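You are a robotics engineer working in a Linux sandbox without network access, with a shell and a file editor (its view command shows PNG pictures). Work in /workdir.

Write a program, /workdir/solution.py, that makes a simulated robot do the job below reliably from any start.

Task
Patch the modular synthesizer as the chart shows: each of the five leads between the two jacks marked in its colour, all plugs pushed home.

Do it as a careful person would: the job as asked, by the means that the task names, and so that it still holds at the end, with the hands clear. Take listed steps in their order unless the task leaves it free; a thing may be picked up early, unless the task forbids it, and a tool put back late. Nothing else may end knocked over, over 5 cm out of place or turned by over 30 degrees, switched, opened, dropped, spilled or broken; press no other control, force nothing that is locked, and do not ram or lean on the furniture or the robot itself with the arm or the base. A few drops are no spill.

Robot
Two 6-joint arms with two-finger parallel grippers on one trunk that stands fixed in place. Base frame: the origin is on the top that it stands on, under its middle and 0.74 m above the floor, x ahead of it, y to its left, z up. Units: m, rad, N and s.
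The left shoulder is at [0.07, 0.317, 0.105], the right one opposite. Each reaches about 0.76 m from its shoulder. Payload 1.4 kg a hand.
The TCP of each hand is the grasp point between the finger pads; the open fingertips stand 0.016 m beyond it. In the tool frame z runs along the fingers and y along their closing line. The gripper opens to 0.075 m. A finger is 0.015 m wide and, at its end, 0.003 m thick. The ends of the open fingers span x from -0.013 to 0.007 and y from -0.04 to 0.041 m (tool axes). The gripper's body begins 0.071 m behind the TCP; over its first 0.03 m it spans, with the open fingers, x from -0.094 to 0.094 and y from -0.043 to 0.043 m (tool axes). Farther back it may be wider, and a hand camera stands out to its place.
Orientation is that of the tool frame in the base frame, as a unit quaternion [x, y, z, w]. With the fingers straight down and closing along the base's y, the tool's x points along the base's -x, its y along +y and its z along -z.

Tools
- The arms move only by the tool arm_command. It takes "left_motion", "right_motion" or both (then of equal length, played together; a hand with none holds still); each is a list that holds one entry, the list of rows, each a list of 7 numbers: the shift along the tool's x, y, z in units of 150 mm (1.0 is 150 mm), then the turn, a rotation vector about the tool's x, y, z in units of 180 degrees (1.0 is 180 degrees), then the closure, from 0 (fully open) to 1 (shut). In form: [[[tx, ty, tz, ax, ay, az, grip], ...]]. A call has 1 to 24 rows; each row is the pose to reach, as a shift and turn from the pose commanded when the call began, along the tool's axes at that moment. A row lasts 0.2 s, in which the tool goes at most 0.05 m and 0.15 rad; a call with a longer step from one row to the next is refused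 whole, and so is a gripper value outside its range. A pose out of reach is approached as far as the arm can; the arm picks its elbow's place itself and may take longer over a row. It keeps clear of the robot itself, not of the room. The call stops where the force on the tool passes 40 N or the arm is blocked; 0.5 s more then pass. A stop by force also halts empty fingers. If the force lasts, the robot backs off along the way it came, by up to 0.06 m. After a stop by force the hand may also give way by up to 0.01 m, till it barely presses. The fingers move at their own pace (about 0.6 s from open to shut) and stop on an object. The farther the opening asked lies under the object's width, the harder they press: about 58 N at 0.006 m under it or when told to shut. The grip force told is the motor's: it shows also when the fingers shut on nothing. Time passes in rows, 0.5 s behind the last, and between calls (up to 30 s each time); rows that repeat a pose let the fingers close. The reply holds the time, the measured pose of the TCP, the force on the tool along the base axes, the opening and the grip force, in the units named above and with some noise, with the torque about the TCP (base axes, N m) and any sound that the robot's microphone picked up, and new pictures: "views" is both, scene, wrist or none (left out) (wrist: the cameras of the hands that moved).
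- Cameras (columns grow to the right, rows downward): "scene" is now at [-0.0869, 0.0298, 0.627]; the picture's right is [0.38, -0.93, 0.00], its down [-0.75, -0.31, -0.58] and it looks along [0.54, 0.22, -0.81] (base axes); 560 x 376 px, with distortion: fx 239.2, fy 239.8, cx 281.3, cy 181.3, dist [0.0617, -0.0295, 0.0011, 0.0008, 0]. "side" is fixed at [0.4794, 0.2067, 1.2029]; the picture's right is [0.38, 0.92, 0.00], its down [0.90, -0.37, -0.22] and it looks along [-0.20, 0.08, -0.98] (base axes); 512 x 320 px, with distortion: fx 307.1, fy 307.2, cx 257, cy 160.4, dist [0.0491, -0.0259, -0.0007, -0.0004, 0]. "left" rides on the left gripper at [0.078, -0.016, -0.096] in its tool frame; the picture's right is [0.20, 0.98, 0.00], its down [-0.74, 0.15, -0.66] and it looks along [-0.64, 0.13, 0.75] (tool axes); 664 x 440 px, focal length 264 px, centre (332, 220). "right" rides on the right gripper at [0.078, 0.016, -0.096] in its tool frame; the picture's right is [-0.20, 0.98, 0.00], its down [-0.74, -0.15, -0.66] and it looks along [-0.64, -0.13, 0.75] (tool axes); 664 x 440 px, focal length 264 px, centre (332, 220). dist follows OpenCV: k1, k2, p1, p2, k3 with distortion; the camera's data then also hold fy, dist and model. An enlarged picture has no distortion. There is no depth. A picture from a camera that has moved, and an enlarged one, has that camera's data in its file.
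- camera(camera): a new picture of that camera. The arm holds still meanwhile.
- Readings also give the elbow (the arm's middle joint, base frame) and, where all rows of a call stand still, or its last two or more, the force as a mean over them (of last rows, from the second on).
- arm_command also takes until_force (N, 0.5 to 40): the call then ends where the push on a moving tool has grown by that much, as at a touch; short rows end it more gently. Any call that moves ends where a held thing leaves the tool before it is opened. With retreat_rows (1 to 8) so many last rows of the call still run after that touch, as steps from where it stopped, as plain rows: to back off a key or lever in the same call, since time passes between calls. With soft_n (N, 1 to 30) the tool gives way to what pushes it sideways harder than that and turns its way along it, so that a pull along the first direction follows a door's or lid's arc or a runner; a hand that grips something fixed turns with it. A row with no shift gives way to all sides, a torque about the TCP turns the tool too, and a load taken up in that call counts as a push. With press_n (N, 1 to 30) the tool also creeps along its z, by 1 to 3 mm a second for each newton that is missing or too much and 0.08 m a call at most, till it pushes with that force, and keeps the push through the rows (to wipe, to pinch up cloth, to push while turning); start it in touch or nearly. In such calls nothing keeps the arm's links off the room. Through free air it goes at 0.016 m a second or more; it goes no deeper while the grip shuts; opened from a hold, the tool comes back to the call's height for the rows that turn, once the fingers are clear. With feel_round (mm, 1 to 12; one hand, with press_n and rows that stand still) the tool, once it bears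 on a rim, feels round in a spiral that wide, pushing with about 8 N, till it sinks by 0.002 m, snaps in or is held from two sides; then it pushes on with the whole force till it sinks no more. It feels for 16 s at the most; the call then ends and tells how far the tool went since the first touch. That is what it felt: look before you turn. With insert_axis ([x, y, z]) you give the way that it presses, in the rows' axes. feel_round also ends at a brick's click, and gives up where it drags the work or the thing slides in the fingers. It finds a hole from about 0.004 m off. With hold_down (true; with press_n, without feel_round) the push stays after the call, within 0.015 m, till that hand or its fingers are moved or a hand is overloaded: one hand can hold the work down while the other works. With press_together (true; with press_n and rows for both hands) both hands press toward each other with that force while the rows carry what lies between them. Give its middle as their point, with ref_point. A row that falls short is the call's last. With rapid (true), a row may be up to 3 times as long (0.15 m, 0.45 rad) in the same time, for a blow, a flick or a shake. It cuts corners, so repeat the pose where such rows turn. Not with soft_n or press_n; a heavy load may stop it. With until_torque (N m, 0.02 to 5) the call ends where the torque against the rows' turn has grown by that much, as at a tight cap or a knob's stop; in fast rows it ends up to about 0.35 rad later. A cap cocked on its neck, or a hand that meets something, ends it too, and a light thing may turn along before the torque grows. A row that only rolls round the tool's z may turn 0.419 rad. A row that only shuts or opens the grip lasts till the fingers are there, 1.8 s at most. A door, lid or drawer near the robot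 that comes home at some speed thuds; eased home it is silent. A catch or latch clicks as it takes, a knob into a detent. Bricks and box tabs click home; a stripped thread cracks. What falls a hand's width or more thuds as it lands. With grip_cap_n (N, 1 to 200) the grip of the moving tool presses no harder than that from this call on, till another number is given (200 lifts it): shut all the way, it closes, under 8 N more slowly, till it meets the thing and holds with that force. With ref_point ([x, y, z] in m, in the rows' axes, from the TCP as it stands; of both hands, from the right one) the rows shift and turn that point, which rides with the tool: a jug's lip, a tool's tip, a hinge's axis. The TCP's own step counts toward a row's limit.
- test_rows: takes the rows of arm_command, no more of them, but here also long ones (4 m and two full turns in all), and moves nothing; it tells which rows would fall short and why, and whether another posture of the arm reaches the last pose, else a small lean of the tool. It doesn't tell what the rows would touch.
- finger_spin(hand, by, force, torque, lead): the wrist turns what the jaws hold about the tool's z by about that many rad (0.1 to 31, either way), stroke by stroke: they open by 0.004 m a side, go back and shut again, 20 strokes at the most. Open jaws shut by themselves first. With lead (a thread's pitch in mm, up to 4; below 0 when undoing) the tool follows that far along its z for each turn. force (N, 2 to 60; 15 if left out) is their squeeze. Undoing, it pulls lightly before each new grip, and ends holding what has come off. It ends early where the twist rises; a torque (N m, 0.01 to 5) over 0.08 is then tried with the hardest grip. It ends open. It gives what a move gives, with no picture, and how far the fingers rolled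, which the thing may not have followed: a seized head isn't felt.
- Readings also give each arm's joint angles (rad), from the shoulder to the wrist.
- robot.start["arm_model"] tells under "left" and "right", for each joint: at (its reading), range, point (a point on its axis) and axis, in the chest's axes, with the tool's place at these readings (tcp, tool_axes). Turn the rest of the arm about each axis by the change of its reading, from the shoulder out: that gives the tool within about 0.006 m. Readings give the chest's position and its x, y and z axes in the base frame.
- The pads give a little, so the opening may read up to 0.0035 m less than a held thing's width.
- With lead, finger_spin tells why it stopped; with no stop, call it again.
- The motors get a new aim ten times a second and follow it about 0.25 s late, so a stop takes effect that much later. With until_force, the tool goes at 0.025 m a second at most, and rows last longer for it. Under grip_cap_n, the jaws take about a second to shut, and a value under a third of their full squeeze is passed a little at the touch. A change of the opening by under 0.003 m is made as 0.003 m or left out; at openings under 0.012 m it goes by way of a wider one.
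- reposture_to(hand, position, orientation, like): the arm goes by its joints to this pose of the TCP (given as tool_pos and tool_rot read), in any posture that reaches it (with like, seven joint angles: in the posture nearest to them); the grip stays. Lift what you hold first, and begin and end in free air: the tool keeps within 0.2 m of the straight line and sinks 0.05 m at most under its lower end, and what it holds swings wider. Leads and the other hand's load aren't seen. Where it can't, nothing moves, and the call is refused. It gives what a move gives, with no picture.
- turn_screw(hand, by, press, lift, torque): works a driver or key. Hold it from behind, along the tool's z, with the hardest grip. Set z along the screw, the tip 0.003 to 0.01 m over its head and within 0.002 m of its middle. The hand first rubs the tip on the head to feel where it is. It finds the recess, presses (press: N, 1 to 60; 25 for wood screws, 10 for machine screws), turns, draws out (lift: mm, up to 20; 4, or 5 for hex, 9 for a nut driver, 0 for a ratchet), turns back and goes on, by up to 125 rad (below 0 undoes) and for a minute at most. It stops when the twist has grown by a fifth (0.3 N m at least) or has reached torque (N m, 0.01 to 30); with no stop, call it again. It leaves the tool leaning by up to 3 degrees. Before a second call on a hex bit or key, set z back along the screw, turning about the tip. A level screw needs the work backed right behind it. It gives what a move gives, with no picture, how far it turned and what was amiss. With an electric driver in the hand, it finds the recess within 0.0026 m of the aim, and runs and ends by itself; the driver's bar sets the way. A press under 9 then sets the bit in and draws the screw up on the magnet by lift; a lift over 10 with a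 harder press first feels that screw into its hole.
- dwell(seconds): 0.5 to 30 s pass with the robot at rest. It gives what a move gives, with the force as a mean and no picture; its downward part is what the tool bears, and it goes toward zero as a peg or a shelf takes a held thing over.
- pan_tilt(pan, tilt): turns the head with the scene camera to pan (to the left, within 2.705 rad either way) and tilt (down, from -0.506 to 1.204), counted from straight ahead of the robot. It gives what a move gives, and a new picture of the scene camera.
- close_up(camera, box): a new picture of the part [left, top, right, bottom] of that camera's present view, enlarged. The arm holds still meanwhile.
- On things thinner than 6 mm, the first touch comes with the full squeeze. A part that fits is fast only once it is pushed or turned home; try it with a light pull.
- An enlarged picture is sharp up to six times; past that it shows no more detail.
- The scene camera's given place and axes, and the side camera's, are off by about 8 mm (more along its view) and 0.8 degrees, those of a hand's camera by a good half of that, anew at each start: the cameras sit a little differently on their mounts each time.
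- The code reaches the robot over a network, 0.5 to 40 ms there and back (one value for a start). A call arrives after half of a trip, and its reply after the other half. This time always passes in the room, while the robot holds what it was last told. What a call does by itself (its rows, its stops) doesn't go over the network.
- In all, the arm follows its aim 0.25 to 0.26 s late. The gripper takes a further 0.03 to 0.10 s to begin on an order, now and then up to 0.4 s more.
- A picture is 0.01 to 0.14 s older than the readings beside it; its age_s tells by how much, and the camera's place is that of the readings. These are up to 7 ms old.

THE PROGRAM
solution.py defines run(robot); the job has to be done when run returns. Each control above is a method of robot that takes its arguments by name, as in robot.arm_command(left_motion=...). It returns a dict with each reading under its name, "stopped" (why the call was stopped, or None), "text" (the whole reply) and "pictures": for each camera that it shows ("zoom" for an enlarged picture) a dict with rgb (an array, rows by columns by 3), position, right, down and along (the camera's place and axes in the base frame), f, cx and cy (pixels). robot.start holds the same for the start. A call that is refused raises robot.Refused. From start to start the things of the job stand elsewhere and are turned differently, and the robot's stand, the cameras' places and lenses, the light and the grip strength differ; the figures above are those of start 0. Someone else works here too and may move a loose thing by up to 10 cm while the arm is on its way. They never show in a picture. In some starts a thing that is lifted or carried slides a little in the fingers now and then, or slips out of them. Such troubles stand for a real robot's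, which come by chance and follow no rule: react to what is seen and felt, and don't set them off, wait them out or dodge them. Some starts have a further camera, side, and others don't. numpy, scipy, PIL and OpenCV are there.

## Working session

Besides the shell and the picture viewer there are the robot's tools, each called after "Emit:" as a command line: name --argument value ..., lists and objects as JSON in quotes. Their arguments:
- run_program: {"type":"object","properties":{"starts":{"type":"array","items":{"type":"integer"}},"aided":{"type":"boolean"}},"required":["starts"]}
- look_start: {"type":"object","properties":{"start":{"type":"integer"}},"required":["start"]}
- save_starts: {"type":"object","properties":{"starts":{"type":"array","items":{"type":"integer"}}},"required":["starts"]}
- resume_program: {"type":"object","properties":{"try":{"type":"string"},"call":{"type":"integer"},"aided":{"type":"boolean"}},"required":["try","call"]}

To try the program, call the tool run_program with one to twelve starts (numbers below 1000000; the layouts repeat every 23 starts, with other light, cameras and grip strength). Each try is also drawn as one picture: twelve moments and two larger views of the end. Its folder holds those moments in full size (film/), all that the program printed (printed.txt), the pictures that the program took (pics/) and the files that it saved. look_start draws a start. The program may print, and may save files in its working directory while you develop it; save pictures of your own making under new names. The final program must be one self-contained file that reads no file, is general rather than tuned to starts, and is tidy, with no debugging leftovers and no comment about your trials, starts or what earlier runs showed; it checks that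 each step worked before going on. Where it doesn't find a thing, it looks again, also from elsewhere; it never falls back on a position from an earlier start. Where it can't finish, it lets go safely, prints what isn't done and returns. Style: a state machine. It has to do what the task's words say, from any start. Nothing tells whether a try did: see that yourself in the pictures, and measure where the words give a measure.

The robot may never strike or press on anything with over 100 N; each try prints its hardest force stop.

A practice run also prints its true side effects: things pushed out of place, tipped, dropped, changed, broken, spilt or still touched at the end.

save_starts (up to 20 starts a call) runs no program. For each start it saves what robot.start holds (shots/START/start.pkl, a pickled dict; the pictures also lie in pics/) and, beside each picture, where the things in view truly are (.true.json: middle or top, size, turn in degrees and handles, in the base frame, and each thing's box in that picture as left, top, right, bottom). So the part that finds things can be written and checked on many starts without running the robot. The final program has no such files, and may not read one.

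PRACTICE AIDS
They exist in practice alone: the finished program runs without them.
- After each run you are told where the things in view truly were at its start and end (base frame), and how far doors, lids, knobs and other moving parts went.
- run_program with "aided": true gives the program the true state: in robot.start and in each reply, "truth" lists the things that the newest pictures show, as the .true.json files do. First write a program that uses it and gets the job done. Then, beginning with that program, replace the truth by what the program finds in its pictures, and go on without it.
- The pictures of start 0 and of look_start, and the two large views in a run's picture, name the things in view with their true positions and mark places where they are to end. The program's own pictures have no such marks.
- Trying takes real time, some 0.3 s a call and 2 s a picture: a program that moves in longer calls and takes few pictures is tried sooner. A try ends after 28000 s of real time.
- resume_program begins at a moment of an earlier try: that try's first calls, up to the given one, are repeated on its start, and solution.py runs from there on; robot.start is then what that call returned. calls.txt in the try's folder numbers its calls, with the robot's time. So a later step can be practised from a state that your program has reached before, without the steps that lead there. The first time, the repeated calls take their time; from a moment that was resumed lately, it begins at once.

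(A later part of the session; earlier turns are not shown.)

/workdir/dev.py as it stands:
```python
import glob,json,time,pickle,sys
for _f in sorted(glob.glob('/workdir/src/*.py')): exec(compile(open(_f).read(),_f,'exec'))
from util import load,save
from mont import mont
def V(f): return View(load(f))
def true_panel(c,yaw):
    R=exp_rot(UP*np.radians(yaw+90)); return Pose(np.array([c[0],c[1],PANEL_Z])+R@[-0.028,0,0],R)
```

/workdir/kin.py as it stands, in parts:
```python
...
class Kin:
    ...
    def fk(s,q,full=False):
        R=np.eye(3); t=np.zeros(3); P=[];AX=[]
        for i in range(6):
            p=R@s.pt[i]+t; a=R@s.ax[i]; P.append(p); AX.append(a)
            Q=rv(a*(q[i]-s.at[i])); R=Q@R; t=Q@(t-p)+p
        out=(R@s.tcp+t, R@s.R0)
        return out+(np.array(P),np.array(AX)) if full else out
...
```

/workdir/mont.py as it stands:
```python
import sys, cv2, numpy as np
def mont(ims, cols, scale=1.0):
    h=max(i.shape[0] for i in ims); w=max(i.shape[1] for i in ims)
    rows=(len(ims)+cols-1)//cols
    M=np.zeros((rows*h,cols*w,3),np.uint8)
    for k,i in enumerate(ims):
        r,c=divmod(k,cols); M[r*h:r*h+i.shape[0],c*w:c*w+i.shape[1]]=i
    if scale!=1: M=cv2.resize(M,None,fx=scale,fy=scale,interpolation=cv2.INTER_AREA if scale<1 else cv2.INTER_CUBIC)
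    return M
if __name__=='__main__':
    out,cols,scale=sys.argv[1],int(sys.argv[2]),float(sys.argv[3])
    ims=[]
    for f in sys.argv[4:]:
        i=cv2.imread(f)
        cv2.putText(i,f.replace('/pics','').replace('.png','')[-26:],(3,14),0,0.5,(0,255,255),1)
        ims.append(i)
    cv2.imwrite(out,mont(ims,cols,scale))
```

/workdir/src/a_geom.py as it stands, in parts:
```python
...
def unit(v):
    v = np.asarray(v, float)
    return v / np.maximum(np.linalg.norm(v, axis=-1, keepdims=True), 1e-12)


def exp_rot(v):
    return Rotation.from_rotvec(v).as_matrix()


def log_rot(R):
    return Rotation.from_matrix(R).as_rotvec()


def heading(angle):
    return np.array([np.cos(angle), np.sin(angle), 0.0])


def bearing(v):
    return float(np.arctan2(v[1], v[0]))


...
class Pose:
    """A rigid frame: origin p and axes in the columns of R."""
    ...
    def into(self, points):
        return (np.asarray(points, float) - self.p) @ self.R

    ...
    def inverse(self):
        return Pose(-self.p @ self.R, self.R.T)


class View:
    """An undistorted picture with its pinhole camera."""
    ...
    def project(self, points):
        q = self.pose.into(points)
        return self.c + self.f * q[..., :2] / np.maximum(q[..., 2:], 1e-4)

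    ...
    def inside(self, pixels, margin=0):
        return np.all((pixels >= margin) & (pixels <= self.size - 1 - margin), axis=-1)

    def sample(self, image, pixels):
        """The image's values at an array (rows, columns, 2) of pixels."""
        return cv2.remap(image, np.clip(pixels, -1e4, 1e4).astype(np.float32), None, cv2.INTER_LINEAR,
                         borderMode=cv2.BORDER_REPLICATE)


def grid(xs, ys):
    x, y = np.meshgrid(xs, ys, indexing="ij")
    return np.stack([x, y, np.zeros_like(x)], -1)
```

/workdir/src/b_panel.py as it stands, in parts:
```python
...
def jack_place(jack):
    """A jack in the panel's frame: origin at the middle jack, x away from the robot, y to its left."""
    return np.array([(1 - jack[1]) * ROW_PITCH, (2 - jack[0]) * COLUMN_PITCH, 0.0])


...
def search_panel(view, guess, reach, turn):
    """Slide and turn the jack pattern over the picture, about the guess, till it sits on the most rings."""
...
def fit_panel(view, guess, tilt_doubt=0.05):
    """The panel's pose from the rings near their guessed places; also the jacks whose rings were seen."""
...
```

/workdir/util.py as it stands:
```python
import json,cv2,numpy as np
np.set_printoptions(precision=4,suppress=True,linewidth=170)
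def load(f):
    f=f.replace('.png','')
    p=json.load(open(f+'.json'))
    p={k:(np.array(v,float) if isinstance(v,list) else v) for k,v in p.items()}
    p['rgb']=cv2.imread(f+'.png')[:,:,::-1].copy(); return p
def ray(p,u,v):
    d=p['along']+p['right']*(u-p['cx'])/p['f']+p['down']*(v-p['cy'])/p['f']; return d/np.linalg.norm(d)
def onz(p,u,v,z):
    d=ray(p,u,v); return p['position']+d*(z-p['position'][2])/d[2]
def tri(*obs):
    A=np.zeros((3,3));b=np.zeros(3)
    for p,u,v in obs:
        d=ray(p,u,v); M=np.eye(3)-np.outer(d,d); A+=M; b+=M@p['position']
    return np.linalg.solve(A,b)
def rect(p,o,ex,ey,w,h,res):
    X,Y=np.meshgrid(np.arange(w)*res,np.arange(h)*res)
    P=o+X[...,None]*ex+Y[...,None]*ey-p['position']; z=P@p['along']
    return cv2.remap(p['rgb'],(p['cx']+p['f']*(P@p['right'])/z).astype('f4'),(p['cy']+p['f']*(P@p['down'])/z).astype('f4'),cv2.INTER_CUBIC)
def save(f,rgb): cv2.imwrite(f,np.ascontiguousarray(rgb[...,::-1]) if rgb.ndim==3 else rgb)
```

View /workdir/v/a.png

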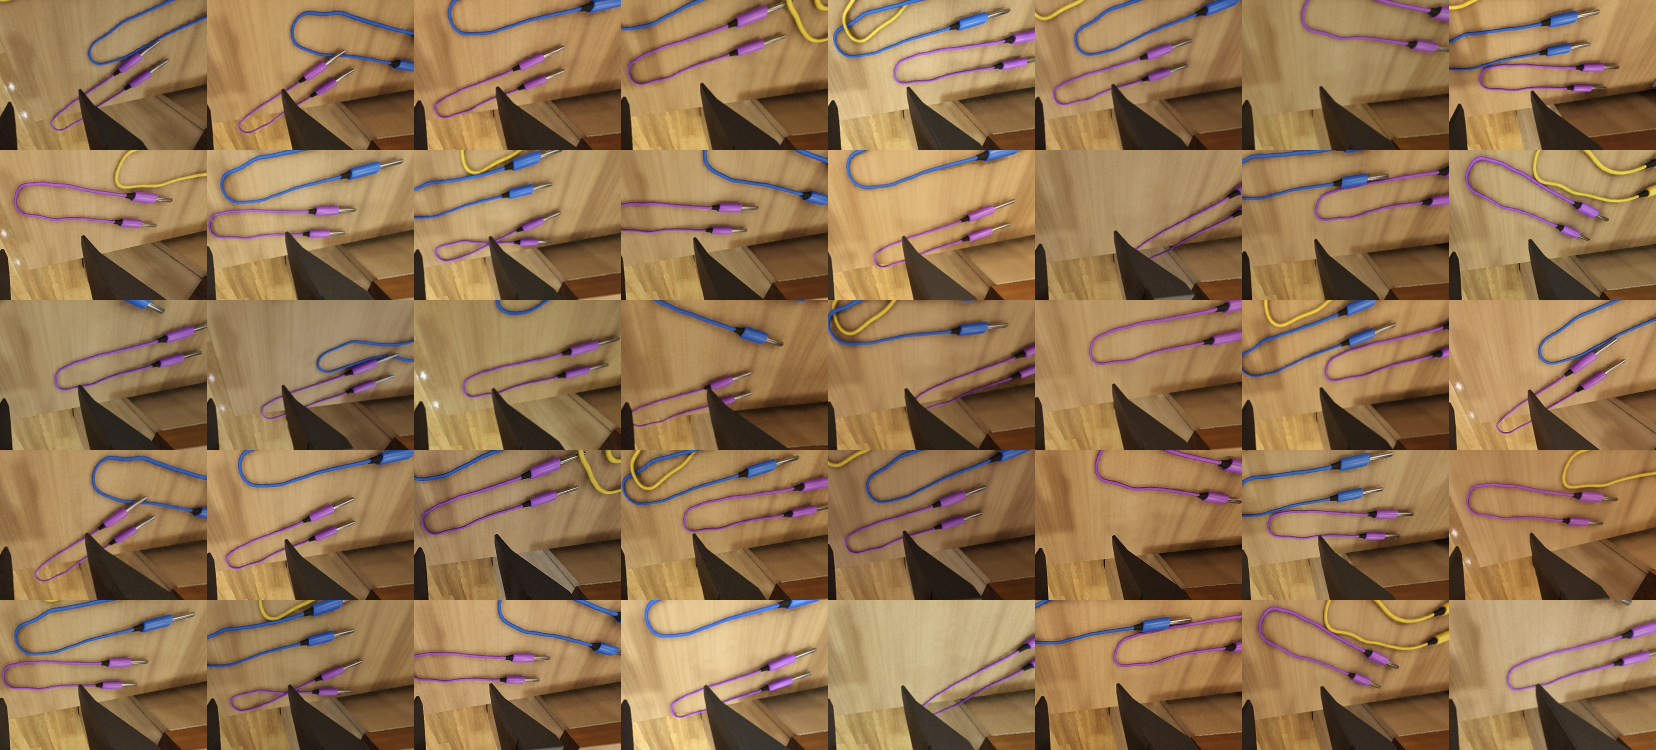

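```bash
cd /workdir; cat > src/c_plug.py <<'E'


# ------------------------------------------------------------------ colours and plugs

# Log ratios red/green and blue/green.
LEAD_CHROMA = {"red": (1.35, -0.25), "yellow": (0.23, -1.25), "green": (-0.72, -0.85),
               "blue": (-0.52, 0.60), "purple": (0.68, 0.74)}
GROUND_CHROMA = [(0.25, -0.48), (0.04, -0.08), (0.58, -0.50)]
COLOURS = list(LEAD_CHROMA)

# Outlines as (distance behind the tip, radius).
SHAFT = [(0.0, 0.0017), (0.0025, 0.0032), (0.030, 0.0032)]
BARREL = [(0.030, 0.006), (0.031, 0.007), (0.062, 0.007), (0.065, 0.0052)]
BOOT = [(0.065, 0.0042), (0.075, 0.0028)]
SHAFT_LENGTH, BARREL_MIDDLE, BARREL_RADIUS, PLUG_LENGTH = 0.030, 0.0475, 0.007, 0.075


def colour_maps(view):
    """For each lead colour, how surely each pixel has it (0 to 1)."""
    if not hasattr(view, "maps"):
        log = np.log(cv2.GaussianBlur(view.rgb.astype(np.float32), (0, 0), 0.7) + 7.0)
        a, b = log[..., 0] - log[..., 1], log[..., 2] - log[..., 1]
        distances = np.array([np.hypot(a - p, b - q) for p, q in [*LEAD_CHROMA.values(), *GROUND_CHROMA]])
        weights = np.exp((distances.min(axis=0) - distances) / 0.09)
        view.maps = dict(zip(COLOURS, (weights / weights.sum(axis=0)).astype(np.float32)))
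    return view.maps


class Plug:
    """A plug by the middle of its barrel and the direction in which its tip points."""

    def __init__(self, colour, middle, axis, score=0.0):
        self.colour, self.middle, self.axis, self.score = colour, np.array(middle, float), unit(axis), score

    def point(self, behind_tip):
        return self.middle + (BARREL_MIDDLE - behind_tip) * self.axis

    @property
    def tip(self):
        return self.point(0.0)

    def moved(self, pose):
        return Plug(self.colour, pose.out(self.middle), pose.R @ self.axis, self.score)

    def frame(self, eye):
        side = unit(np.cross(self.axis, eye - self.middle))
        return Pose(self.middle, np.column_stack([self.axis, side, np.cross(self.axis, side)]))


def silhouette(view, frame, outline, count):
    """Evenly spread points (in the plug's frame), pixels and outward normals of a turned part's silhouette."""
    angles = np.linspace(0, 2 * np.pi, 48, endpoint=False)
    points = np.concatenate([np.column_stack([0 * angles + BARREL_MIDDLE - s, r * np.cos(angles), r * np.sin(angles)])
                             for s, r in outline])
    pixels = view.project(frame.out(points))
    order = cv2.convexHull(pixels.astype(np.float32), returnPoints=False).ravel()
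    order = np.r_[order, order[0]]
    along = np.r_[0, np.cumsum(np.linalg.norm(np.diff(pixels[order], axis=0), axis=1))]
    at = (np.arange(count) + 0.5) / count * along[-1]
    local = np.column_stack([np.interp(at, along, points[order, k]) for k in range(3)])
    edge = np.diff(pixels[order], axis=0)[np.clip(np.searchsorted(along, at) - 1, 0, len(order) - 2)]
    normals = unit(np.column_stack([edge[:, 1], -edge[:, 0]]))
    spots = view.project(frame.out(local))
    normals *= np.sign(np.sum(normals * (spots - spots.mean(axis=0)), axis=1))[:, None]
    return local, spots, normals, pixels[order[:-1]].astype(np.float32)


def barrel_outline(view, frame):
    """The border of the coloured patch that the barrel makes in the picture."""
    local, spots, normals, hull = silhouette(view, frame, BARREL, 100)
    nearer = BOOT if frame.into(view.pose.p)[0] < 0 else SHAFT
    local2, spots2, normals2, hull2 = silhouette(view, frame, nearer, 40)

    def depth(polygon, pixels):
        return np.array([cv2.pointPolygonTest(polygon, (float(u), float(v)), True) for u, v in pixels])

    pixel = view.f * 0.001 / frame_depth(view, frame)
    free, cut = depth(hull2, spots) < -0.3 * pixel, depth(hull, spots2) > 0.8 * pixel
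    return np.r_[local[free], local2[cut]], np.r_[spots[free], spots2[cut]], np.r_[normals[free], -normals2[cut]]


def frame_depth(view, frame):
    return max(view.pose.into(frame.p)[2], 0.02)


def colour_edges(view, colour, spots, normals, reach, width):
    """Along each normal, the offset at which the colour ends, and how clearly."""
    step = max(width / 6, 0.25)
    n, k = int(reach / step) + 1, max(int(round(width / step)), 2)
    offsets = np.arange(-n - 2 * k, n + 2 * k + 1) * step
    pixels = spots[:, None] + offsets[None, :, None] * normals[:, None]
    member = view.sample(colour_maps(view)[colour], pixels)
    sums = np.cumsum(member, axis=1)
    at = np.arange(2 * k, 2 * k + 2 * n + 1)
    drop = ((sums[:, at - 1] - sums[:, at - 1 - k]) - (sums[:, at + k] - sums[:, at])) / k
    best = at[np.argmax(drop - 0.15 * np.abs(offsets[at]) / reach, axis=1)]
    clarity = np.clip(drop.max(axis=1), 0, 1) * view.inside(pixels[:, [0, -1]]).all(axis=1)
    rgb = view.sample(view.rgb, pixels).astype(float)
    window = np.take_along_axis(rgb, (best[:, None] + np.arange(-k, k + 1))[..., None], axis=1)
    inner, outer = window[:, :k // 2 + 1].mean(axis=1), window[:, -(k // 2 + 1):].mean(axis=1)
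    contrast = inner - outer
    share = np.sum((window - outer[:, None]) * contrast[:, None], axis=2) / (np.sum(contrast ** 2, axis=1) + 1)[:, None]
    return offsets[best] + (np.clip(share, 0, 1).sum(axis=1) - k - 0.5) * step, clarity


def fit_plug(view, plug, prior, hidden=None, reaches=(0.007, 0.004, 0.002, 0.001, 0.001)):
    """Fit the barrel's outline to the picture.

    `prior` gives a plug's deviations from what is known, in standard deviations, and `hidden` tells which
    points of the outline may be covered. The result's score is the share of the outline that fits.
    """
    for reach in reaches:
        frame = plug.frame(view.pose.p)
        scale = view.f / frame_depth(view, frame)
        local, spots, normals = barrel_outline(view, frame)
        if hidden is not None:
            free = ~hidden(frame.out(local))
            local, spots, normals = local[free], spots[free], normals[free]
        if len(local) < 12:
            return Plug(plug.colour, plug.middle, plug.axis)
        offset, clarity = colour_edges(view, plug.colour, spots, normals, reach * scale, max(0.0008 * scale, 2.0))
        edges, weight = spots + offset[:, None] * normals, np.clip((clarity - 0.25) / 0.35, 0, 1)
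        doubt = max(0.15 * reach * scale, 0.5)

        def moved(x):
            return frame * Pose(x[:3], exp_rot([0.0, x[3], x[4]]))

        def misses(x):
            return np.sum((view.project(moved(x).out(local)) - edges) * normals, axis=1)

        def residuals(x):
            miss, pose = misses(x) / doubt, moved(x)
            robust = np.sign(miss) * np.sqrt(np.log1p(miss ** 2))
            return np.r_[0.5 * weight * robust, prior(Plug(plug.colour, pose.p, pose.R[:, 0]))]

        x = least_squares(residuals, np.zeros(5), x_scale=[0.001] * 3 + [0.03] * 2, max_nfev=25).x
        score = np.mean((weight > 0.3) & (np.abs(misses(x)) < max(0.0005 * scale, 1.0)))
        plug = Plug(plug.colour, moved(x).p, moved(x).R[:, 0], score)
    return plug


def bar_kernel(angle, step, along, across):
    """An averaging kernel over a bar that spans `along` in the direction `angle`, and `across` on both sides."""
    n = int(np.hypot(max(np.abs(along)), across[1]) / step) + 1
    dx, dy = np.mgrid[-n:n + 1, -n:n + 1] * step
    u, v = dx * np.cos(angle) + dy * np.sin(angle), np.abs(dy * np.cos(angle) - dx * np.sin(angle))
    bar = (u >= along[0]) & (u <= along[1]) & (v >= across[0]) & (v <= across[1])
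    return (bar / bar.sum()).astype(np.float32)


def tip_evidence(view, plug):
    """Positive if the dark boot and the cord lie at the plug's tail and the bare shaft at its tip."""
    side = unit(np.cross(plug.axis, view.pose.p - plug.middle))

    def strip(image, distances, width):
        points = plug.middle + np.multiply.outer(distances, plug.axis)[:, None] \
            + np.multiply.outer(np.linspace(-width, width, 9), side)
        return view.sample(image, view.project(points)).astype(float)

    def tailness(sign):
        light = strip(view.rgb, sign * np.linspace(0.021, 0.026, 6), 0.002).max(axis=2)
        cord = strip(colour_maps(view)[plug.colour], sign * np.linspace(0.030, 0.042, 7), 0.004).max(axis=1)
        return cord.mean() - 0.7 * np.log(np.percentile(light, 70) + 15)

    return tailness(-1) - tailness(1)


def lying_plugs(view, colour, centre, half, height=0.0):
    """The plugs of a colour that lie on a level surface, within `half` of `centre`; the best first."""
    step = 0.001
    xs, ys = (np.arange(c - h, c + h, step) for c, h in zip(centre[:2], np.broadcast_to(half, 2)))
    level = height + BARREL_RADIUS
    pixels = view.project(grid(xs, ys) + UP * level)
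    member = view.sample(colour_maps(view)[colour], pixels) * view.inside(pixels)
    solid = cv2.morphologyEx(member, cv2.MORPH_OPEN, cv2.getStructuringElement(cv2.MORPH_ELLIPSE, (7, 7)))
    if solid.max() < 0.5:
        return []
    angles = np.radians(np.arange(0, 180, 10))
    match = np.array([cv2.filter2D(0.5 * (member + solid), -1, bar_kernel(a, step, (-0.017, 0.017), (0, 0.0062)))
                      - 0.7 * cv2.filter2D(solid, -1, bar_kernel(a, step, (-0.017, 0.017), (0.011, 0.015)))
                      for a in angles])
    best, plugs = match.max(axis=0), []
    for _ in range(5):
        i, j = np.unravel_index(best.argmax(), best.shape)
        if best[i, j] < 0.4:
            break
        plug = Plug(colour, [xs[i], ys[j], level], heading(angles[match[:, i, j].argmax()]))
        offset = grid(xs, ys) + UP * level - plug.middle
        best[(np.abs(offset @ plug.axis) < 0.03) & (np.abs(offset @ np.cross(UP, plug.axis)) < 0.011)] = 0
        if tip_evidence(view, plug) < 0:
            plug.axis = -plug.axis
        plug = fit_plug(view, plug, lambda p: [(p.middle[2] - level) / 0.003, p.axis[2] / 0.05],
                        reaches=(0.004, 0.002, 0.001))
        if tip_evidence(view, plug) < 0:
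            plug.axis = -plug.axis
        if plug.score > 0.45:
            plugs.append(plug)
    return sorted(plugs, key=lambda p: -p.score)
E
cat >> dev.py <<'E'
def draw(v,plugs,im=None):
    im=v.rgb.copy() if im is None else im
    for p in plugs:
        fr=p.frame(v.pose.p)
        for o in (BARREL,SHAFT,BOOT):
            h=silhouette(v,fr,o,10)[3]
            cv2.polylines(im,[np.round(h*8).astype(np.int32)],True,(0,255,255),1,cv2.LINE_AA,3)
        u=v.project(p.middle); cv2.putText(im,'%.2f'%p.score,(int(u[0])+12,int(u[1])),0,0.4,(255,255,255),1)
    return im
E
python3 - <<'E'
from dev import *
errs=[];miss=0;t0=time.time();n=0
for s in range(40):
  for cam in ('left','right'):
    v=V(f'shots/{s}/pics/000_{cam}')
    T=[t for t in json.load(open(f'shots/{s}/pics/000_{cam}.true.json'))['things'] if 'plug' in t['name']]
    for c in (['red','green'] if cam=='left' else ['blue','purple','yellow']):
        ps=lying_plugs(v,c,[0.35,0.62] if cam=='left' else [0.35,-0.13],[0.18,0.16]); n+=1
        for p in ps:
            e=min((p.point(0.0375)-t['centre'] for t in T if t['name'].startswith(c)),key=np.linalg.norm)
            ok=p.axis[1]*(1 if cam=='right' else -1)>0
            errs.append(np.r_[e*1e3,p.score])
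            if np.linalg.norm(e)>0.02 or not ok: print(s,cam,c,e.round(3),p.score,ok)
e=np.array(errs); print(len(e),np.percentile(e,[0,5,50,95,100],axis=0).round(2),(time.time()-t0)/n)
E
```

```text
1 left green [0.021 0.011 0.001] 0.9896907216494846 True
3 left red [0.017 0.041 0.001] 0.65 False
4 left red [ 0.025  0.001 -0.001] 0.7422680412371134 True
6 left red [ 0.005 -0.025 -0.001] 0.5257731958762887 True
6 left green [ 0.007 -0.029 -0.004] 0.989010989010989 True
6 left green [ 0.006 -0.03  -0.004] 0.9010989010989011 True
8 left green [ 0.003 -0.027 -0.004] 0.8181818181818182 True
8 left green [-0.003 -0.031 -0.   ] 0.4835164835164835 True
9 left green [-0.023 -0.013 -0.003] 0.8181818181818182 True
9 left green [-0.018 -0.012 -0.003] 0.8080808080808081 True
10 left red [ 0.007 -0.004 -0.002] 0.4563106796116505 False
10 left green [-0.012 -0.025 -0.002] 0.7916666666666666 True
10 left green [-0.016 -0.027 -0.002] 0.7849462365591398 True
11 left red [-0.007  0.033 -0.002] 0.84 True
11 left green [-0.003  0.031 -0.003] 1.0 True
11 left green [-0.     0.033 -0.003] 0.9595959595959596 True
12 left red [ 0.007  0.031 -0.003] 0.9690721649484536 True
12 left red [ 0.004  0.028 -0.002] 0.6907216494845361 True
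12 left green [0.015 0.039 0.   ] 0.7129629629629629 True
13 left green [-0.005 -0.019 -0.003] 0.9029126213592233 True
16 left red [ 0.019  0.006 -0.002] 0.6 True
16 left green [ 0.02  -0.004  0.002] 1.0 True
16 left green [ 0.025 -0.006  0.001] 1.0 True
16 left green [ 0.025 -0.007  0.001] 0.967741935483871 True
17 left green [-0.019 -0.01  -0.003] 0.8217821782178217 True
17 left green [-0.017 -0.011 -0.001] 0.6597938144329897 True
17 left green [0.    0.015 0.001] 0.5178571428571429 False
19 left red [0.002 0.021 0.002] 1.0 True
19 left red [0.004 0.022 0.002] 0.978494623655914 True
19 left green [0.016 0.026 0.003] 0.9587628865979382 True
19 left green [0.013 0.026 0.002] 0.9484536082474226 True
19 right purple [0.017 0.021 0.002] 0.5294117647058824 True
19 right purple [0.016 0.021 0.001] 0.504950495049505 True
26 left red [ 0.018  0.049 -0.001] 0.5 False
26 left green [0.019 0.008 0.003] 0.9603960396039604 True
26 left green [0.019 0.013 0.002] 0.9387755102040817 True
27 left red [ 0.022  0.011 -0.   ] 0.5111111111111111 True
28 left green [0.01  0.017 0.001] 1.0 True
28 left green [0.011 0.017 0.002] 1.0 True
28 left green [0.011 0.017 0.002] 0.9891304347826086 True
29 left red [ 0.008 -0.019 -0.003] 0.7291666666666666 True
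30 left green [ 0.007  0.02  -0.005] 1.0 True
30 left green [ 0.007  0.022 -0.005] 0.98 True
31 left green [ 0.007 -0.027 -0.003] 0.9555555555555556 True
31 left green [ 0.008 -0.031 -0.003] 0.9555555555555556 True
34 left red [-0.013  0.029 -0.   ] 0.8080808080808081 True
34 left green [-0.009  0.029 -0.002] 0.98 True
34 left green [-0.011  0.027 -0.002] 0.97 True
35 left red [ 0.006  0.033 -0.004] 0.9081632653061225 True
35 left red [ 0.005  0.024 -0.001] 0.7216494845360825 True
35 left green [ 0.011  0.041 -0.002] 0.7647058823529411 True
37 left green [ 0.008 -0.018 -0.003] 0.9494949494949495 True
37 left green [ 0.003 -0.023 -0.002] 0.8686868686868687 True
226 [[-22.63 -31.01 -11.11   0.46]
 [-12.09 -18.47  -7.86   0.51]
 [  1.39  -0.52  -2.37   0.96]
 [ 18.13  27.83   1.98   1.  ]
 [ 24.9   49.     5.02   1.  ]] 0.1625264310836792
```

```bash
cd /workdir; python3 - <<'E'
from dev import *
st=pickle.load(open('shots/2/start.pkl','rb'))
tool=Pose(st['left_tool_pos'],Rotation.from_quat(st['left_tool_rot']).as_matrix())
mount=tool.inverse()*View(st['pictures']['left']).pose
print(mount.p,mount.R)
T=true_panel([0.239,0.204],-91)
ims=[]
for z,f in (('048','047'),('054','053'),('058','057')):
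    v=V(f'runs/008_start2/pics/{z}_zoom'); w=V(f'runs/008_start2/pics/{f}_left')
    P,seen=fit_panel(w,search_panel(w,T,0.02,0.1))
    fix=T*P.inverse()*v.pose*mount.inverse()
    v.pose=mount
    for b0,dz in ((0,0),(25,0.005),(10,-0.005)):
        b=np.radians(b0); g=Plug('red',[-0.003,0,0.009+dz],[np.sin(b),0,np.cos(b)])
        prior=lambda p:[p.middle[1]/0.004,p.axis[1]/0.02,(p.middle[0]+0.003)/0.01,(p.middle[2]-0.009)/0.01,(p.axis[0]-0.2)/0.3]
        hid=lambda P:(P[:,1]<-0.004)&(P[:,2]<0.021)
        t=time.time(); p=fit_plug(v,g,prior,hid)
        q=p.moved(fix)
        print(z,(p.middle*1e3).round(2),np.degrees(np.arctan2(p.axis[:2],p.axis[2])).round(1),round(p.score,2),'tip',(p.tip*1e3).round(1),'world',q.point(0.0375).round(4),np.degrees(q.axis[:2]).round(1),round(time.time()-t,2))
    ims.append(draw(v,[p])[:,200:500])
save('v/a.png',mont(ims,3,1.5))
E
```

```text
[ 0.0782 -0.0159 -0.0958] [[ 0.2038 -0.7373 -0.6441]
 [ 0.979   0.1528  0.1349]
 [-0.001  -0.6581  0.7529]]
048 [-3.95  3.12 20.07] [15.4  0.2] 0.64 tip [ 8.6  3.3 65.9] world [0.2459 0.415  0.1194] [ -1.6 -14.7] 0.07
048 [-3.94  3.12 20.05] [15.4  0.2] 0.64 tip [ 8.6  3.3 65.9] world [0.2459 0.415  0.1194] [ -1.6 -14.7] 0.02
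048 [-3.89  3.12 19.98] [15.3  0.1] 0.64 tip [ 8.6  3.2 65.8] world [0.2459 0.415  0.1195] [ -1.5 -14.7] 0.03
054 [-3.06  2.92 18.69] [14.7  0.2] 0.68 tip [ 9.   3.1 64.6] world [0.2578 0.261  0.1175] [-0.2  1.1] 0.04
054 [-3.04  2.91 18.66] [14.7  0.2] 0.69 tip [ 9.   3.1 64.6] world [0.2578 0.261  0.1175] [-0.1  1.1] 0.03
054 [-3.06  2.92 18.69] [14.7  0.2] 0.71 tip [ 9.   3.1 64.6] world [0.2578 0.261  0.1175] [-0.2  1.1] 0.03
058 [-2.76  2.75 18.2 ] [14.6  0.7] 0.77 tip [ 9.2  3.3 64.2] world [0.257  0.2606 0.1034] [0.1 1.5] 0.06
058 [-2.18  2.52 17.21] [14.3  1.2] 0.77 tip [ 9.5  3.5 63.2] world [0.2563 0.2609 0.1043] [0.6 1.5] 0.04
058 [-2.2   2.57 17.27] [14.2  1. ] 0.77 tip [ 9.5  3.4 63.3] world [0.2564 0.2609 0.1042] [0.6 1.4] 0.04
```

View /workdir/v/a.png

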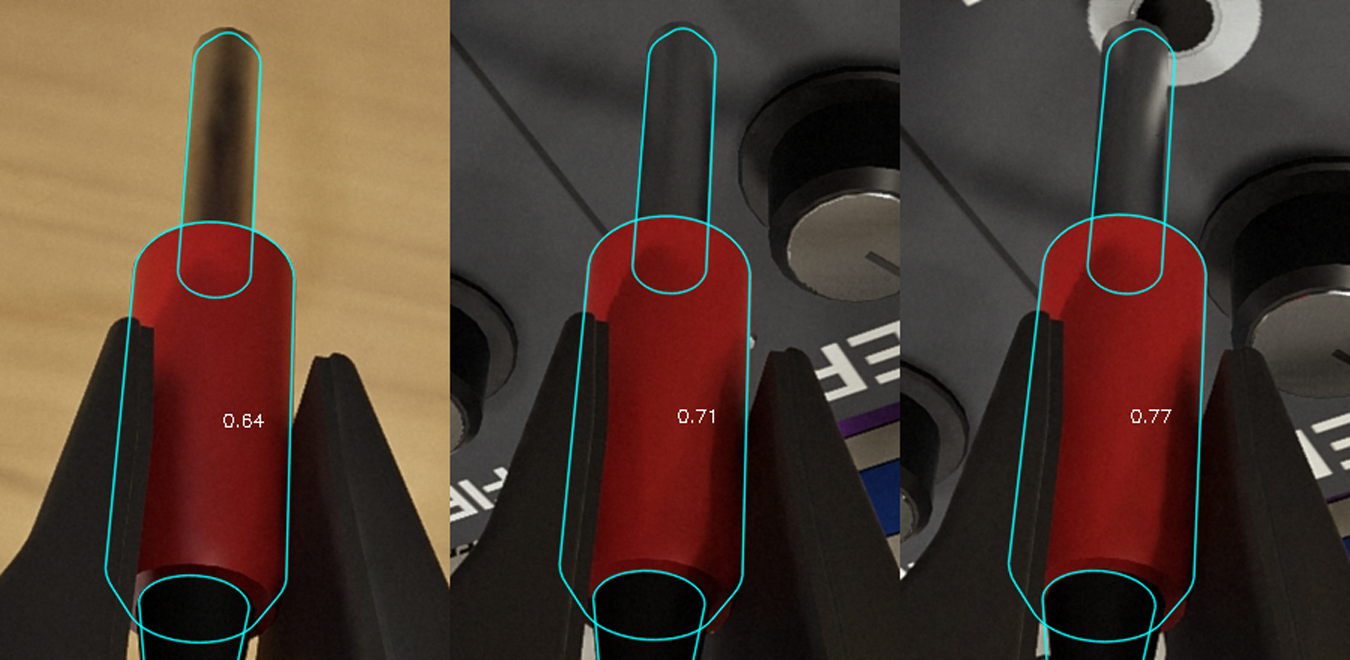

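```bash
cd /workdir; cat > src/e_arm.py <<'E'


# ------------------------------------------------------------------ the arms

FULL_OPENING = 0.075


class Kinematics:
    """Closed-form inverse kinematics of one arm, from the model that the robot gives."""

    def __init__(self, start, side):
        model, used = start["arm_model"][side], [0, 1, 3, 4, 5, 6]
        chest = Pose(start["chest position"], np.transpose(start["chest axes"]))
        self.level = np.array([0, 0, np.pi / 2, 0, np.pi / 2, 0])
        self.range = np.array(model["range"])[used]
        chain, points, axes = chest, [], []
        for k, angle in zip(used, self.level):
            point, axis = np.array(model["point"][k]), unit(model["axis"][k])
            points.append(chain.out(point))
            axes.append(chain.R @ axis)
            R = exp_rot(axis * (angle - model["at"][k]))
            chain = chain * Pose(point - R @ point, R)
        tool = chain * Pose(model["tcp"], Rotation.from_matrix(np.transpose(model["tool_axes"])).as_matrix())
        wrist = np.array([points[4][0], points[4][1], points[5][2]])
        self.base, self.wrist, self.tool_R = points[0] * [1, 1, 0], tool.into(wrist), tool.R
        self.shoulder = (points[1] - self.base)[[0, 2]]
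        self.upper, self.fore = (points[2] - points[1])[[0, 2]], (points[3] - points[2])[[0, 2]]
        self.link = wrist[0] - points[3][0]
        self.signs = np.sign([axes[0][2], 1, 1, 1, axes[4][2], axes[5][0]])

    def outward(self, point):
        return bearing(np.asarray(point) - self.base)

    def joints(self, pose):
        """The joint angles for a tool pose, limits not applied; None if it is too far."""
        wrist = pose.out(self.wrist) - self.base
        turn = bearing(wrist)
        c, s = np.cos(turn), np.sin(turn)
        R = np.array([[c, s, 0], [-s, c, 0], [0, 0, 1]]) @ pose.R @ self.tool_R.T
        pitch, yaw = np.arctan2(-R[2, 0], R[0, 0]), np.arcsin(np.clip(R[1, 0], -1, 1))
        roll = np.arctan2(-R[1, 2], R[1, 1])
        reach = np.array([np.hypot(*wrist[:2]), wrist[2]]) - self.shoulder \
            - self.link * np.array([np.cos(pitch), -np.sin(pitch)])
        a, b, d = np.linalg.norm(self.upper), np.linalg.norm(self.fore), np.linalg.norm(reach)
        if not abs(a - b) < d < a + b - 0.004:
            return None
        upper = np.arctan2(reach[0], reach[1]) - np.arccos((a * a + d * d - b * b) / (2 * a * d))
        rest = reach - a * np.array([np.sin(upper), np.cos(upper)])
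        fore = np.arctan2(rest[0], rest[1]) - np.arctan2(*self.fore)
        upper -= np.arctan2(*self.upper)
        return self.level + self.signs * [turn, upper, fore - upper, pitch - fore, yaw, roll]

    def slack(self, pose):
        """How far the joint nearest to a limit is from it, in rad; negative if the pose is out of reach."""
        q = self.joints(pose)
        return -1.0 if q is None else float(min((q - self.range[:, 0]).min(), (self.range[:, 1] - q).min()))

    def eased(self, pose, slack=0.03):
        """The pose, with the fingers tipped outwards as little as it takes to reach it; None if nothing helps."""
        hinge = np.cross(heading(self.outward(pose.out(self.wrist))), UP)
        for angle in np.radians(np.arange(0, 61, 1.5)):
            tipped = Pose(pose.p, exp_rot(hinge * angle) @ pose.R)
            if self.slack(tipped) > slack:
                return tipped
        return None


class Arm:
    """One arm with its hand camera. `aim` is the commanded tool pose and `pose` the measured one."""

    def __init__(self, robot, side):
        self.robot, self.side = robot, side
        self.kin = Kinematics(robot.start, side)
        self.absorb(robot.start)
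        self.aim, self.jaws = self.pose, FULL_OPENING
        first = View(robot.start["pictures"][side])
        self.mount, self.lens = self.pose.inverse() * first.pose, first

    def absorb(self, reply):
        side = self.side
        self.reply = reply
        self.pose = Pose(reply[side + "_tool_pos"], Rotation.from_quat(reply[side + "_tool_rot"]).as_matrix())
        self.force = np.array(reply[side + "_contact_force"])
        self.opening = reply[side + "_opening"]

    def follow(self, poses, step=0.025, turn=0.1, hold=0, **options):
        """Go through the poses on straight lines; tells whether the last one was commanded."""
        rows, last = [], self.aim
        for pose in poses:
            shift, twist = pose.p - last.p, log_rot(last.R.T @ pose.R)
            n = max(1, int(np.ceil(max(np.linalg.norm(shift) / step, np.linalg.norm(twist) / turn))))
            rows += [Pose(last.p + shift * k / n, last.R @ exp_rot(twist * k / n)) for k in range(1, n + 1)]
            last = pose
        rows += [last] * hold
        closure = float(np.clip(1 - self.jaws / FULL_OPENING, 0, 1))
        for k in range(0, len(rows), 24):
            steps = [self.aim.inverse() * row for row in rows[k:k + 24]]
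            motion = [[*map(float, s.p / 0.15), *map(float, log_rot(s.R) / np.pi), closure] for s in steps]
            self.absorb(self.robot.arm_command(**{self.side + "_motion": [motion]}, **options))
            self.aim = rows[k:k + 24][-1]
            if self.reply["stopped"] or "out of reach" in self.reply["text"]:
                self.aim = self.pose
                return False
        return True

    def go(self, pose, **options):
        return self.follow([pose], **options)

    def shift(self, delta, **options):
        return self.go(Pose(self.aim.p + delta, self.aim.R), **options)

    def correct(self, target, gain=1.0, **options):
        """Move the command by what the measured pose lacks of the target."""
        twist = log_rot(target.R @ self.pose.R.T)
        return self.go(Pose(self.aim.p + gain * (target.p - self.pose.p), exp_rot(gain * twist) @ self.aim.R),
                       **options)

    def set_jaws(self, opening, hold=0, **options):
        self.jaws = opening
        return self.go(self.aim, hold=hold, **options)

    def look(self, centre=None, zoom=1.0):
        """A picture of the hand camera, enlarged about a point if one is given."""
        if centre is None:
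            return View(self.robot.camera(camera=self.side)["pictures"][self.side])
        self.lens.pose = self.pose * self.mount
        return enlarge(self.robot, self.side, self.lens, centre, zoom)


def enlarge(robot, camera, lens, centre, zoom):
    half = lens.size / (2.0 * zoom)
    middle = np.clip(lens.project(centre), half, lens.size - half)
    box = [float(v) for v in np.r_[middle - half, middle + half]]
    return View(robot.close_up(camera=camera, box=box)["pictures"]["zoom"])
E
cat > dbg.py <<'E'


np.set_printoptions(precision=4,suppress=True,linewidth=190)
def things(r,name): return [t for t in r.get('truth',[]) if t['name']==name]
def say(a,tag=''):
    ex=[l for l in a.reply['text'].split('\n') if not l.startswith(('left_','right_','chest','head','time')) and 'joints allow' not in l]
    print(tag,'t%.1f'%a.reply['time'],'p',a.pose.p,'err',np.round((a.pose.p-a.aim.p)*1e3,1),np.round(np.degrees(log_rot(a.pose.R@a.aim.R.T)),1),'F',a.force,'open',a.opening,a.reply[a.side+'_grip_force'],*ex)
def true_panel(c,yaw):
    R=exp_rot(UP*np.radians(yaw+90)); return Pose(np.array([c[0],c[1],PANEL_Z])+R@[-0.028,0,0],R)
E
cat > exp/e6.py <<'E'
def run(robot):
    L=Arm(robot,'left'); L.jaws=0
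    P=true_panel([0.239,0.204],-91); J=jack_place((1,0))
    L.shift(UP*0.012)
    b=np.radians(14); held=Plug('red',[-0.003,0.003,0.018],[np.sin(b),0,np.cos(b)])
    prior=lambda p:[p.middle[1]/0.004,p.axis[1]/0.02,(p.middle[0]+0.003)/0.01,(p.middle[2]-0.012)/0.01,(p.axis[0]-0.2)/0.3]
    hid=lambda P:(P[:,1]<-0.004)&(P[:,2]<0.021)
    v=L.look(L.pose.out(held.point(0.035)),4.2); v.pose=L.mount; held=fit_plug(v,held,prior,hid); print(held.middle,held.axis,held.score)
    def where():
        nonlocal P
        v=L.look(); P,seen=fit_panel(v,search_panel(v,P,0.012,0.06))
        q=held.moved(P.inverse()*L.pose); print('   tip',((q.tip-J)*1e3).round(1),'tilt',np.degrees(q.axis[:2]).round(1),len(seen),[(x['centre'],x['tilt']) for x in things(L.reply,'red patch plug')][1:])
    def target(h):
        a=L.pose.R@held.axis; n=-P.R[:,2]; R=exp_rot(np.cross(a,n))@L.pose.R
        return Pose(P.out(J+UP*h)-R@held.tip,R)
    for h in (0.008,0.004,0.003,0.003):
        where(); L.correct(target(h)); say(L,'h')
    where()
    for k in range(16):
        L.shift(-P.R[:,2]*0.005,step=0.003); say(L,'d')
        if k%2: where()
        if L.force[2]>28: break
    L.look(L.pose.out(held.point(0.035)),3)
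E
cat src/*.py dbg.py exp/e6.py > solution.py
python3 - <<'E'
from dev import *
from kin import Kin
st=pickle.load(open('shots/0/start.pkl','rb'))
for h in ('left','right'):
    k=Kin(st,h); K=Kinematics(st,h)
    for i in range(4):
        q=np.array([0,0.3,1.5,0.8,1.57,0])+np.random.uniform(-.7,.7,6); p,R=k.fk(q); print(np.abs(K.joints(Pose(p,R))-q).max().round(4),end=' ')
E
```

```text
0.0004 0.0008 0.0003 0.0003 0.0004 0.0006 0.0007 0.0006 
```

Emit:
resume_program --try "008_start2" --call 52 --aided true

```text
start 2: the program crashed; ended at 37 s after 0 calls; force stops 0; side effects: ms red lead b is still touched; ms red lead is still touched; picture: runs/010_start2/film.png
truly, at the start (base frame, m): red patch lead middle [0.288, 0.696, 0.003]; red patch plug middle [0.3, 0.571, 0.007], turned 178.0 degrees; red patch plug middle [0.26, 0.574, 0.007], turned 178.0 degrees; yellow patch lead middle [0.201, -0.286, 0.003]; yellow patch plug middle [0.252, -0.172, 0.007], turned -31.0 degrees; yellow patch plug middle [0.286, -0.194, 0.007], turned -32.0 degrees; green patch lead middle [0.481, 0.741, 0.003]; green patch plug middle [0.455, 0.617, 0.007], turned 152.0 degrees; green patch plug middle [0.421, 0.637, 0.007], turned 151.0 degrees; blue patch lead middle [0.34, -0.217, 0.003]; blue patch plug middle [0.324, -0.094, 0.007], turned 0.0 degrees; blue patch plug middle [0.364, -0.095, 0.007], turned 0.0 degrees; purple patch lead middle [0.469, -0.289, 0.003]; purple patch plug middle [0.416, -0.175, 0.007], turned 18.0 degrees; purple patch plug middle [0.455, -0.165, 0.007], turned 17.0 degrees; modular synthesizer middle [0.239, 0.204, 0.04], turned -91.0 degrees
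truly, at the end (base frame, m): red patch lead middle [0.318, 0.332, 0.104]; red patch plug middle [0.356, 0.495, 0.008], turned 177.0 degrees; red patch plug middle [0.258, 0.262, 0.105], turned -42.0 degrees; yellow patch lead middle [0.201, -0.286, 0.003]; yellow patch plug middle [0.252, -0.172, 0.007], turned -31.0 degrees; yellow patch plug middle [0.286, -0.194, 0.007], turned -32.0 degrees; green patch lead middle [0.481, 0.741, 0.003]; green patch plug middle [0.455, 0.617, 0.007], turned 152.0 degrees; green patch plug middle [0.421, 0.637, 0.007], turned 151.0 degrees; blue patch lead middle [0.34, -0.217, 0.003]; blue patch plug middle [0.324, -0.094, 0.007], turned 0.0 degrees; blue patch plug middle [0.364, -0.095, 0.007], turned 0.0 degrees; purple patch lead middle [0.469, -0.289, 0.003]; purple patch plug middle [0.416, -0.175, 0.007], turned 18.0 degrees; purple patch plug middle [0.455, -0.165, 0.007], turned 17.0 degrees; modular synthesizer middle [0.239, 0.204, 0.04], turned -91.0 degrees
Traceback (most recent call last):
  File "solution.py", line 563, in run
    L=Arm(robot,'left'); L.jaws=0
  File "solution.py", line 494, in __init__
    first = View(robot.start["pictures"][side])
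                 ~~~~~~~~~~~~~~~~~~~~~~~^^^^^^
KeyError: 'left'
```

```bash
cd /workdir; python3 - <<'E'
s=open('src/e_arm.py').read()
s=s.replace('''        first = View(robot.start["pictures"][side])
        self.mount, self.lens = self.pose.inverse() * first.pose, first
''','''        pictures = robot.start["pictures"]
        self.lens = View(pictures[side]) if side in pictures else self.look()
        self.mount = self.pose.inverse() * self.lens.pose
''')
open('src/e_arm.py','w').write(s)
E
cat src/*.py dbg.py exp/e6.py > solution.py
```

```text
(no output)
```

Emit:
resume_program --try "008_start2" --call 52 --aided true

```text
start 2: the program ran to its end; ended at 56 s after 34 calls; force stops 0; side effects: ms red lead b is still touched; ms red lead is still touched; picture: runs/011_start2/film.png
truly, at the start (base frame, m): red patch lead middle [0.288, 0.696, 0.003]; red patch plug middle [0.3, 0.571, 0.007], turned 178.0 degrees; red patch plug middle [0.26, 0.574, 0.007], turned 178.0 degrees; yellow patch lead middle [0.201, -0.286, 0.003]; yellow patch plug middle [0.252, -0.172, 0.007], turned -31.0 degrees; yellow patch plug middle [0.286, -0.194, 0.007], turned -32.0 degrees; green patch lead middle [0.481, 0.741, 0.003]; green patch plug middle [0.455, 0.617, 0.007], turned 152.0 degrees; green patch plug middle [0.421, 0.637, 0.007], turned 151.0 degrees; blue patch lead middle [0.34, -0.217, 0.003]; blue patch plug middle [0.324, -0.094, 0.007], turned 0.0 degrees; blue patch plug middle [0.364, -0.095, 0.007], turned 0.0 degrees; purple patch lead middle [0.469, -0.289, 0.003]; purple patch plug middle [0.416, -0.175, 0.007], turned 18.0 degrees; purple patch plug middle [0.455, -0.165, 0.007], turned 17.0 degrees; modular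 synthesizer middle [0.239, 0.204, 0.04], turned -91.0 degrees
truly, at the end (base frame, m): red patch lead middle [0.335, 0.323, 0.081]; red patch plug middle [0.346, 0.486, 0.007], turned 180.0 degrees; red patch plug middle [0.258, 0.266, 0.074], turned -42.0 degrees; yellow patch lead middle [0.201, -0.286, 0.003]; yellow patch plug middle [0.252, -0.172, 0.007], turned -31.0 degrees; yellow patch plug middle [0.286, -0.194, 0.007], turned -32.0 degrees; green patch lead middle [0.481, 0.741, 0.003]; green patch plug middle [0.455, 0.617, 0.007], turned 152.0 degrees; green patch plug middle [0.421, 0.637, 0.007], turned 151.0 degrees; blue patch lead middle [0.34, -0.217, 0.003]; blue patch plug middle [0.324, -0.094, 0.007], turned 0.0 degrees; blue patch plug middle [0.364, -0.095, 0.007], turned 0.0 degrees; purple patch lead middle [0.469, -0.289, 0.003]; purple patch plug middle [0.416, -0.175, 0.007], turned 18.0 degrees; purple patch plug middle [0.455, -0.165, 0.007], turned 17.0 degrees; modular synthesizer middle [0.239, 0.204, 0.04], turned -91.0 degrees
0.3] F [ 1.1 -1.3  1.8] open 0.0126 53.2
   tip [-1.3  1.   3.8] tilt [-0.3  0.2] 13 [([0.256, 0.268, 0.109], 2)]
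h t40.4 p [0.2527 0.2716 0.1327] err [-0.6  0.  -0.2] [ 0.2 -0.1 -0.3] F [ 0.  -0.8  0.3] open 0.0126 52.9
   tip [ 0.1 -0.4  2.7] tilt [ 0.2 -0.4] 12 [([0.257, 0.267, 0.108], 1)]
h t41.4 p [0.2528 0.2713 0.1322] err [-0.6 -0.3 -1. ] [-0.1 -0.  -0.3] F [ 0.  -0.1 -0.7] open 0.0126 53.2
   tip [ 0.1 -0.2  2. ] tilt [ 0.  -0.3] 12 [([0.257, 0.267, 0.107], 1)]
d t42.6 p [0.254  0.2713 0.128 ] err [ 0.7 -0.1 -0.2] [-0.2 -0.1 -0.4] F [0.4 0.1 1.2] open 0.0126 53.1
d t43.5 p [0.2541 0.2708 0.1233] err [ 0.8 -0.5  0.1] [-0.3 -0.2 -0.3] F [0.7 1.1 1.4] open 0.0126 53.3
   tip [ 1.9 -0.8 -6.9] tilt [ 0.2 -0.5] 12 [([0.258, 0.266, 0.098], 1)]
d t44.7 p [0.2543 0.2706 0.1184] err [ 1.  -0.6  0.2] [-0.3 -0.2 -0.3] F [ 1.  -0.2  0.9] open 0.0126 53.1
d t45.6 p [0.2542 0.2707 0.1163] err [ 1.  -0.4  3.1] [-0.3 -0.2 -0.3] F [1.  0.1 4.4] open 0.0126 52.8
   tip [  1.8  -1.1 -13.7] tilt [ 0.2 -0.5] 13 [([0.259, 0.266, 0.092], 1)]
d t46.8 p [0.2537 0.2703 0.1125] err [ 0.5 -0.7  4.3] [-0.4 -0.6 -0.3] F [-0.5  0.   3.9] open 0.0126 53.1
d t47.8 p [0.2537 0.2709 0.1099] err [0.5 0.  6.7] [-0.3 -0.7 -0.2] F [-0.3 -0.3  7.1] open 0.0126 53.5
   tip [  1.9  -0.8 -19.7] tilt [ 0.7 -0.5] 13 [([0.258, 0.266, 0.085], 1)]
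d t48.9 p [0.2532 0.2704 0.1083] err [ 0.1 -0.4 10.1] [-0.4 -0.8 -0.2] F [-1.4  1.2  9.9] open 0.0126 53.4
d t49.9 p [0.2533 0.2703 0.1044] err [ 0.2 -0.4 11.2] [-0.3 -0.9 -0. ] F [-0.5  0.9 12.3] open 0.0126 53.3
   tip [  1.8  -1.2 -25.1] tilt [ 1.  -0.5] 13 [([0.258, 0.266, 0.08], 0)]
d t51.0 p [0.253  0.2702 0.1002] err [-0.1 -0.4 12. ] [-0.4 -1.2 -0. ] F [-2.6  0.5 12.7] open 0.0126 52.9
d t52.0 p [0.2529 0.2702 0.0976] err [-0.1 -0.3 14.4] [-0.3 -1.2  0.1] F [-2.9  0.5 14.8] open 0.0126 52.8 heard: snap
   tip [  2.   -1.3 -31.9] tilt [ 1.2 -0.5] 13 [([0.258, 0.266, 0.074], 0)]
d t53.2 p [0.253  0.2701 0.0965] err [-0.  -0.3 18.3] [-0.3 -1.5  0.3] F [-3.2  0.6 18.8] open 0.0126 52.8
d t54.1 p [0.2529 0.2698 0.0954] err [-0.1 -0.5 22.2] [-0.4 -1.5  0.2] F [-3.2  2.7 22.4] open 0.0126 53.2
   tip [  2.7  -1.5 -31.6] tilt [ 2.1 -0.7] 13 [([0.258, 0.266, 0.074], 0)]
d t55.3 p [0.2528 0.2698 0.0949] err [-0.1 -0.4 26.7] [-0.5 -1.9  0.3] F [-4.3  2.2 26.1] open 0.0126 52.9
d t56.2 p [0.2512 0.2701 0.0931] err [-1.6  0.  29.9] [-0.5 -2.   0.4] F [-4.8  2.4 30.1] open 0.0126 53.5
   tip [  3.6  -1.7 -32.2] tilt [ 3.  -0.8] 12 [([0.258, 0.266, 0.074], 0)]
```

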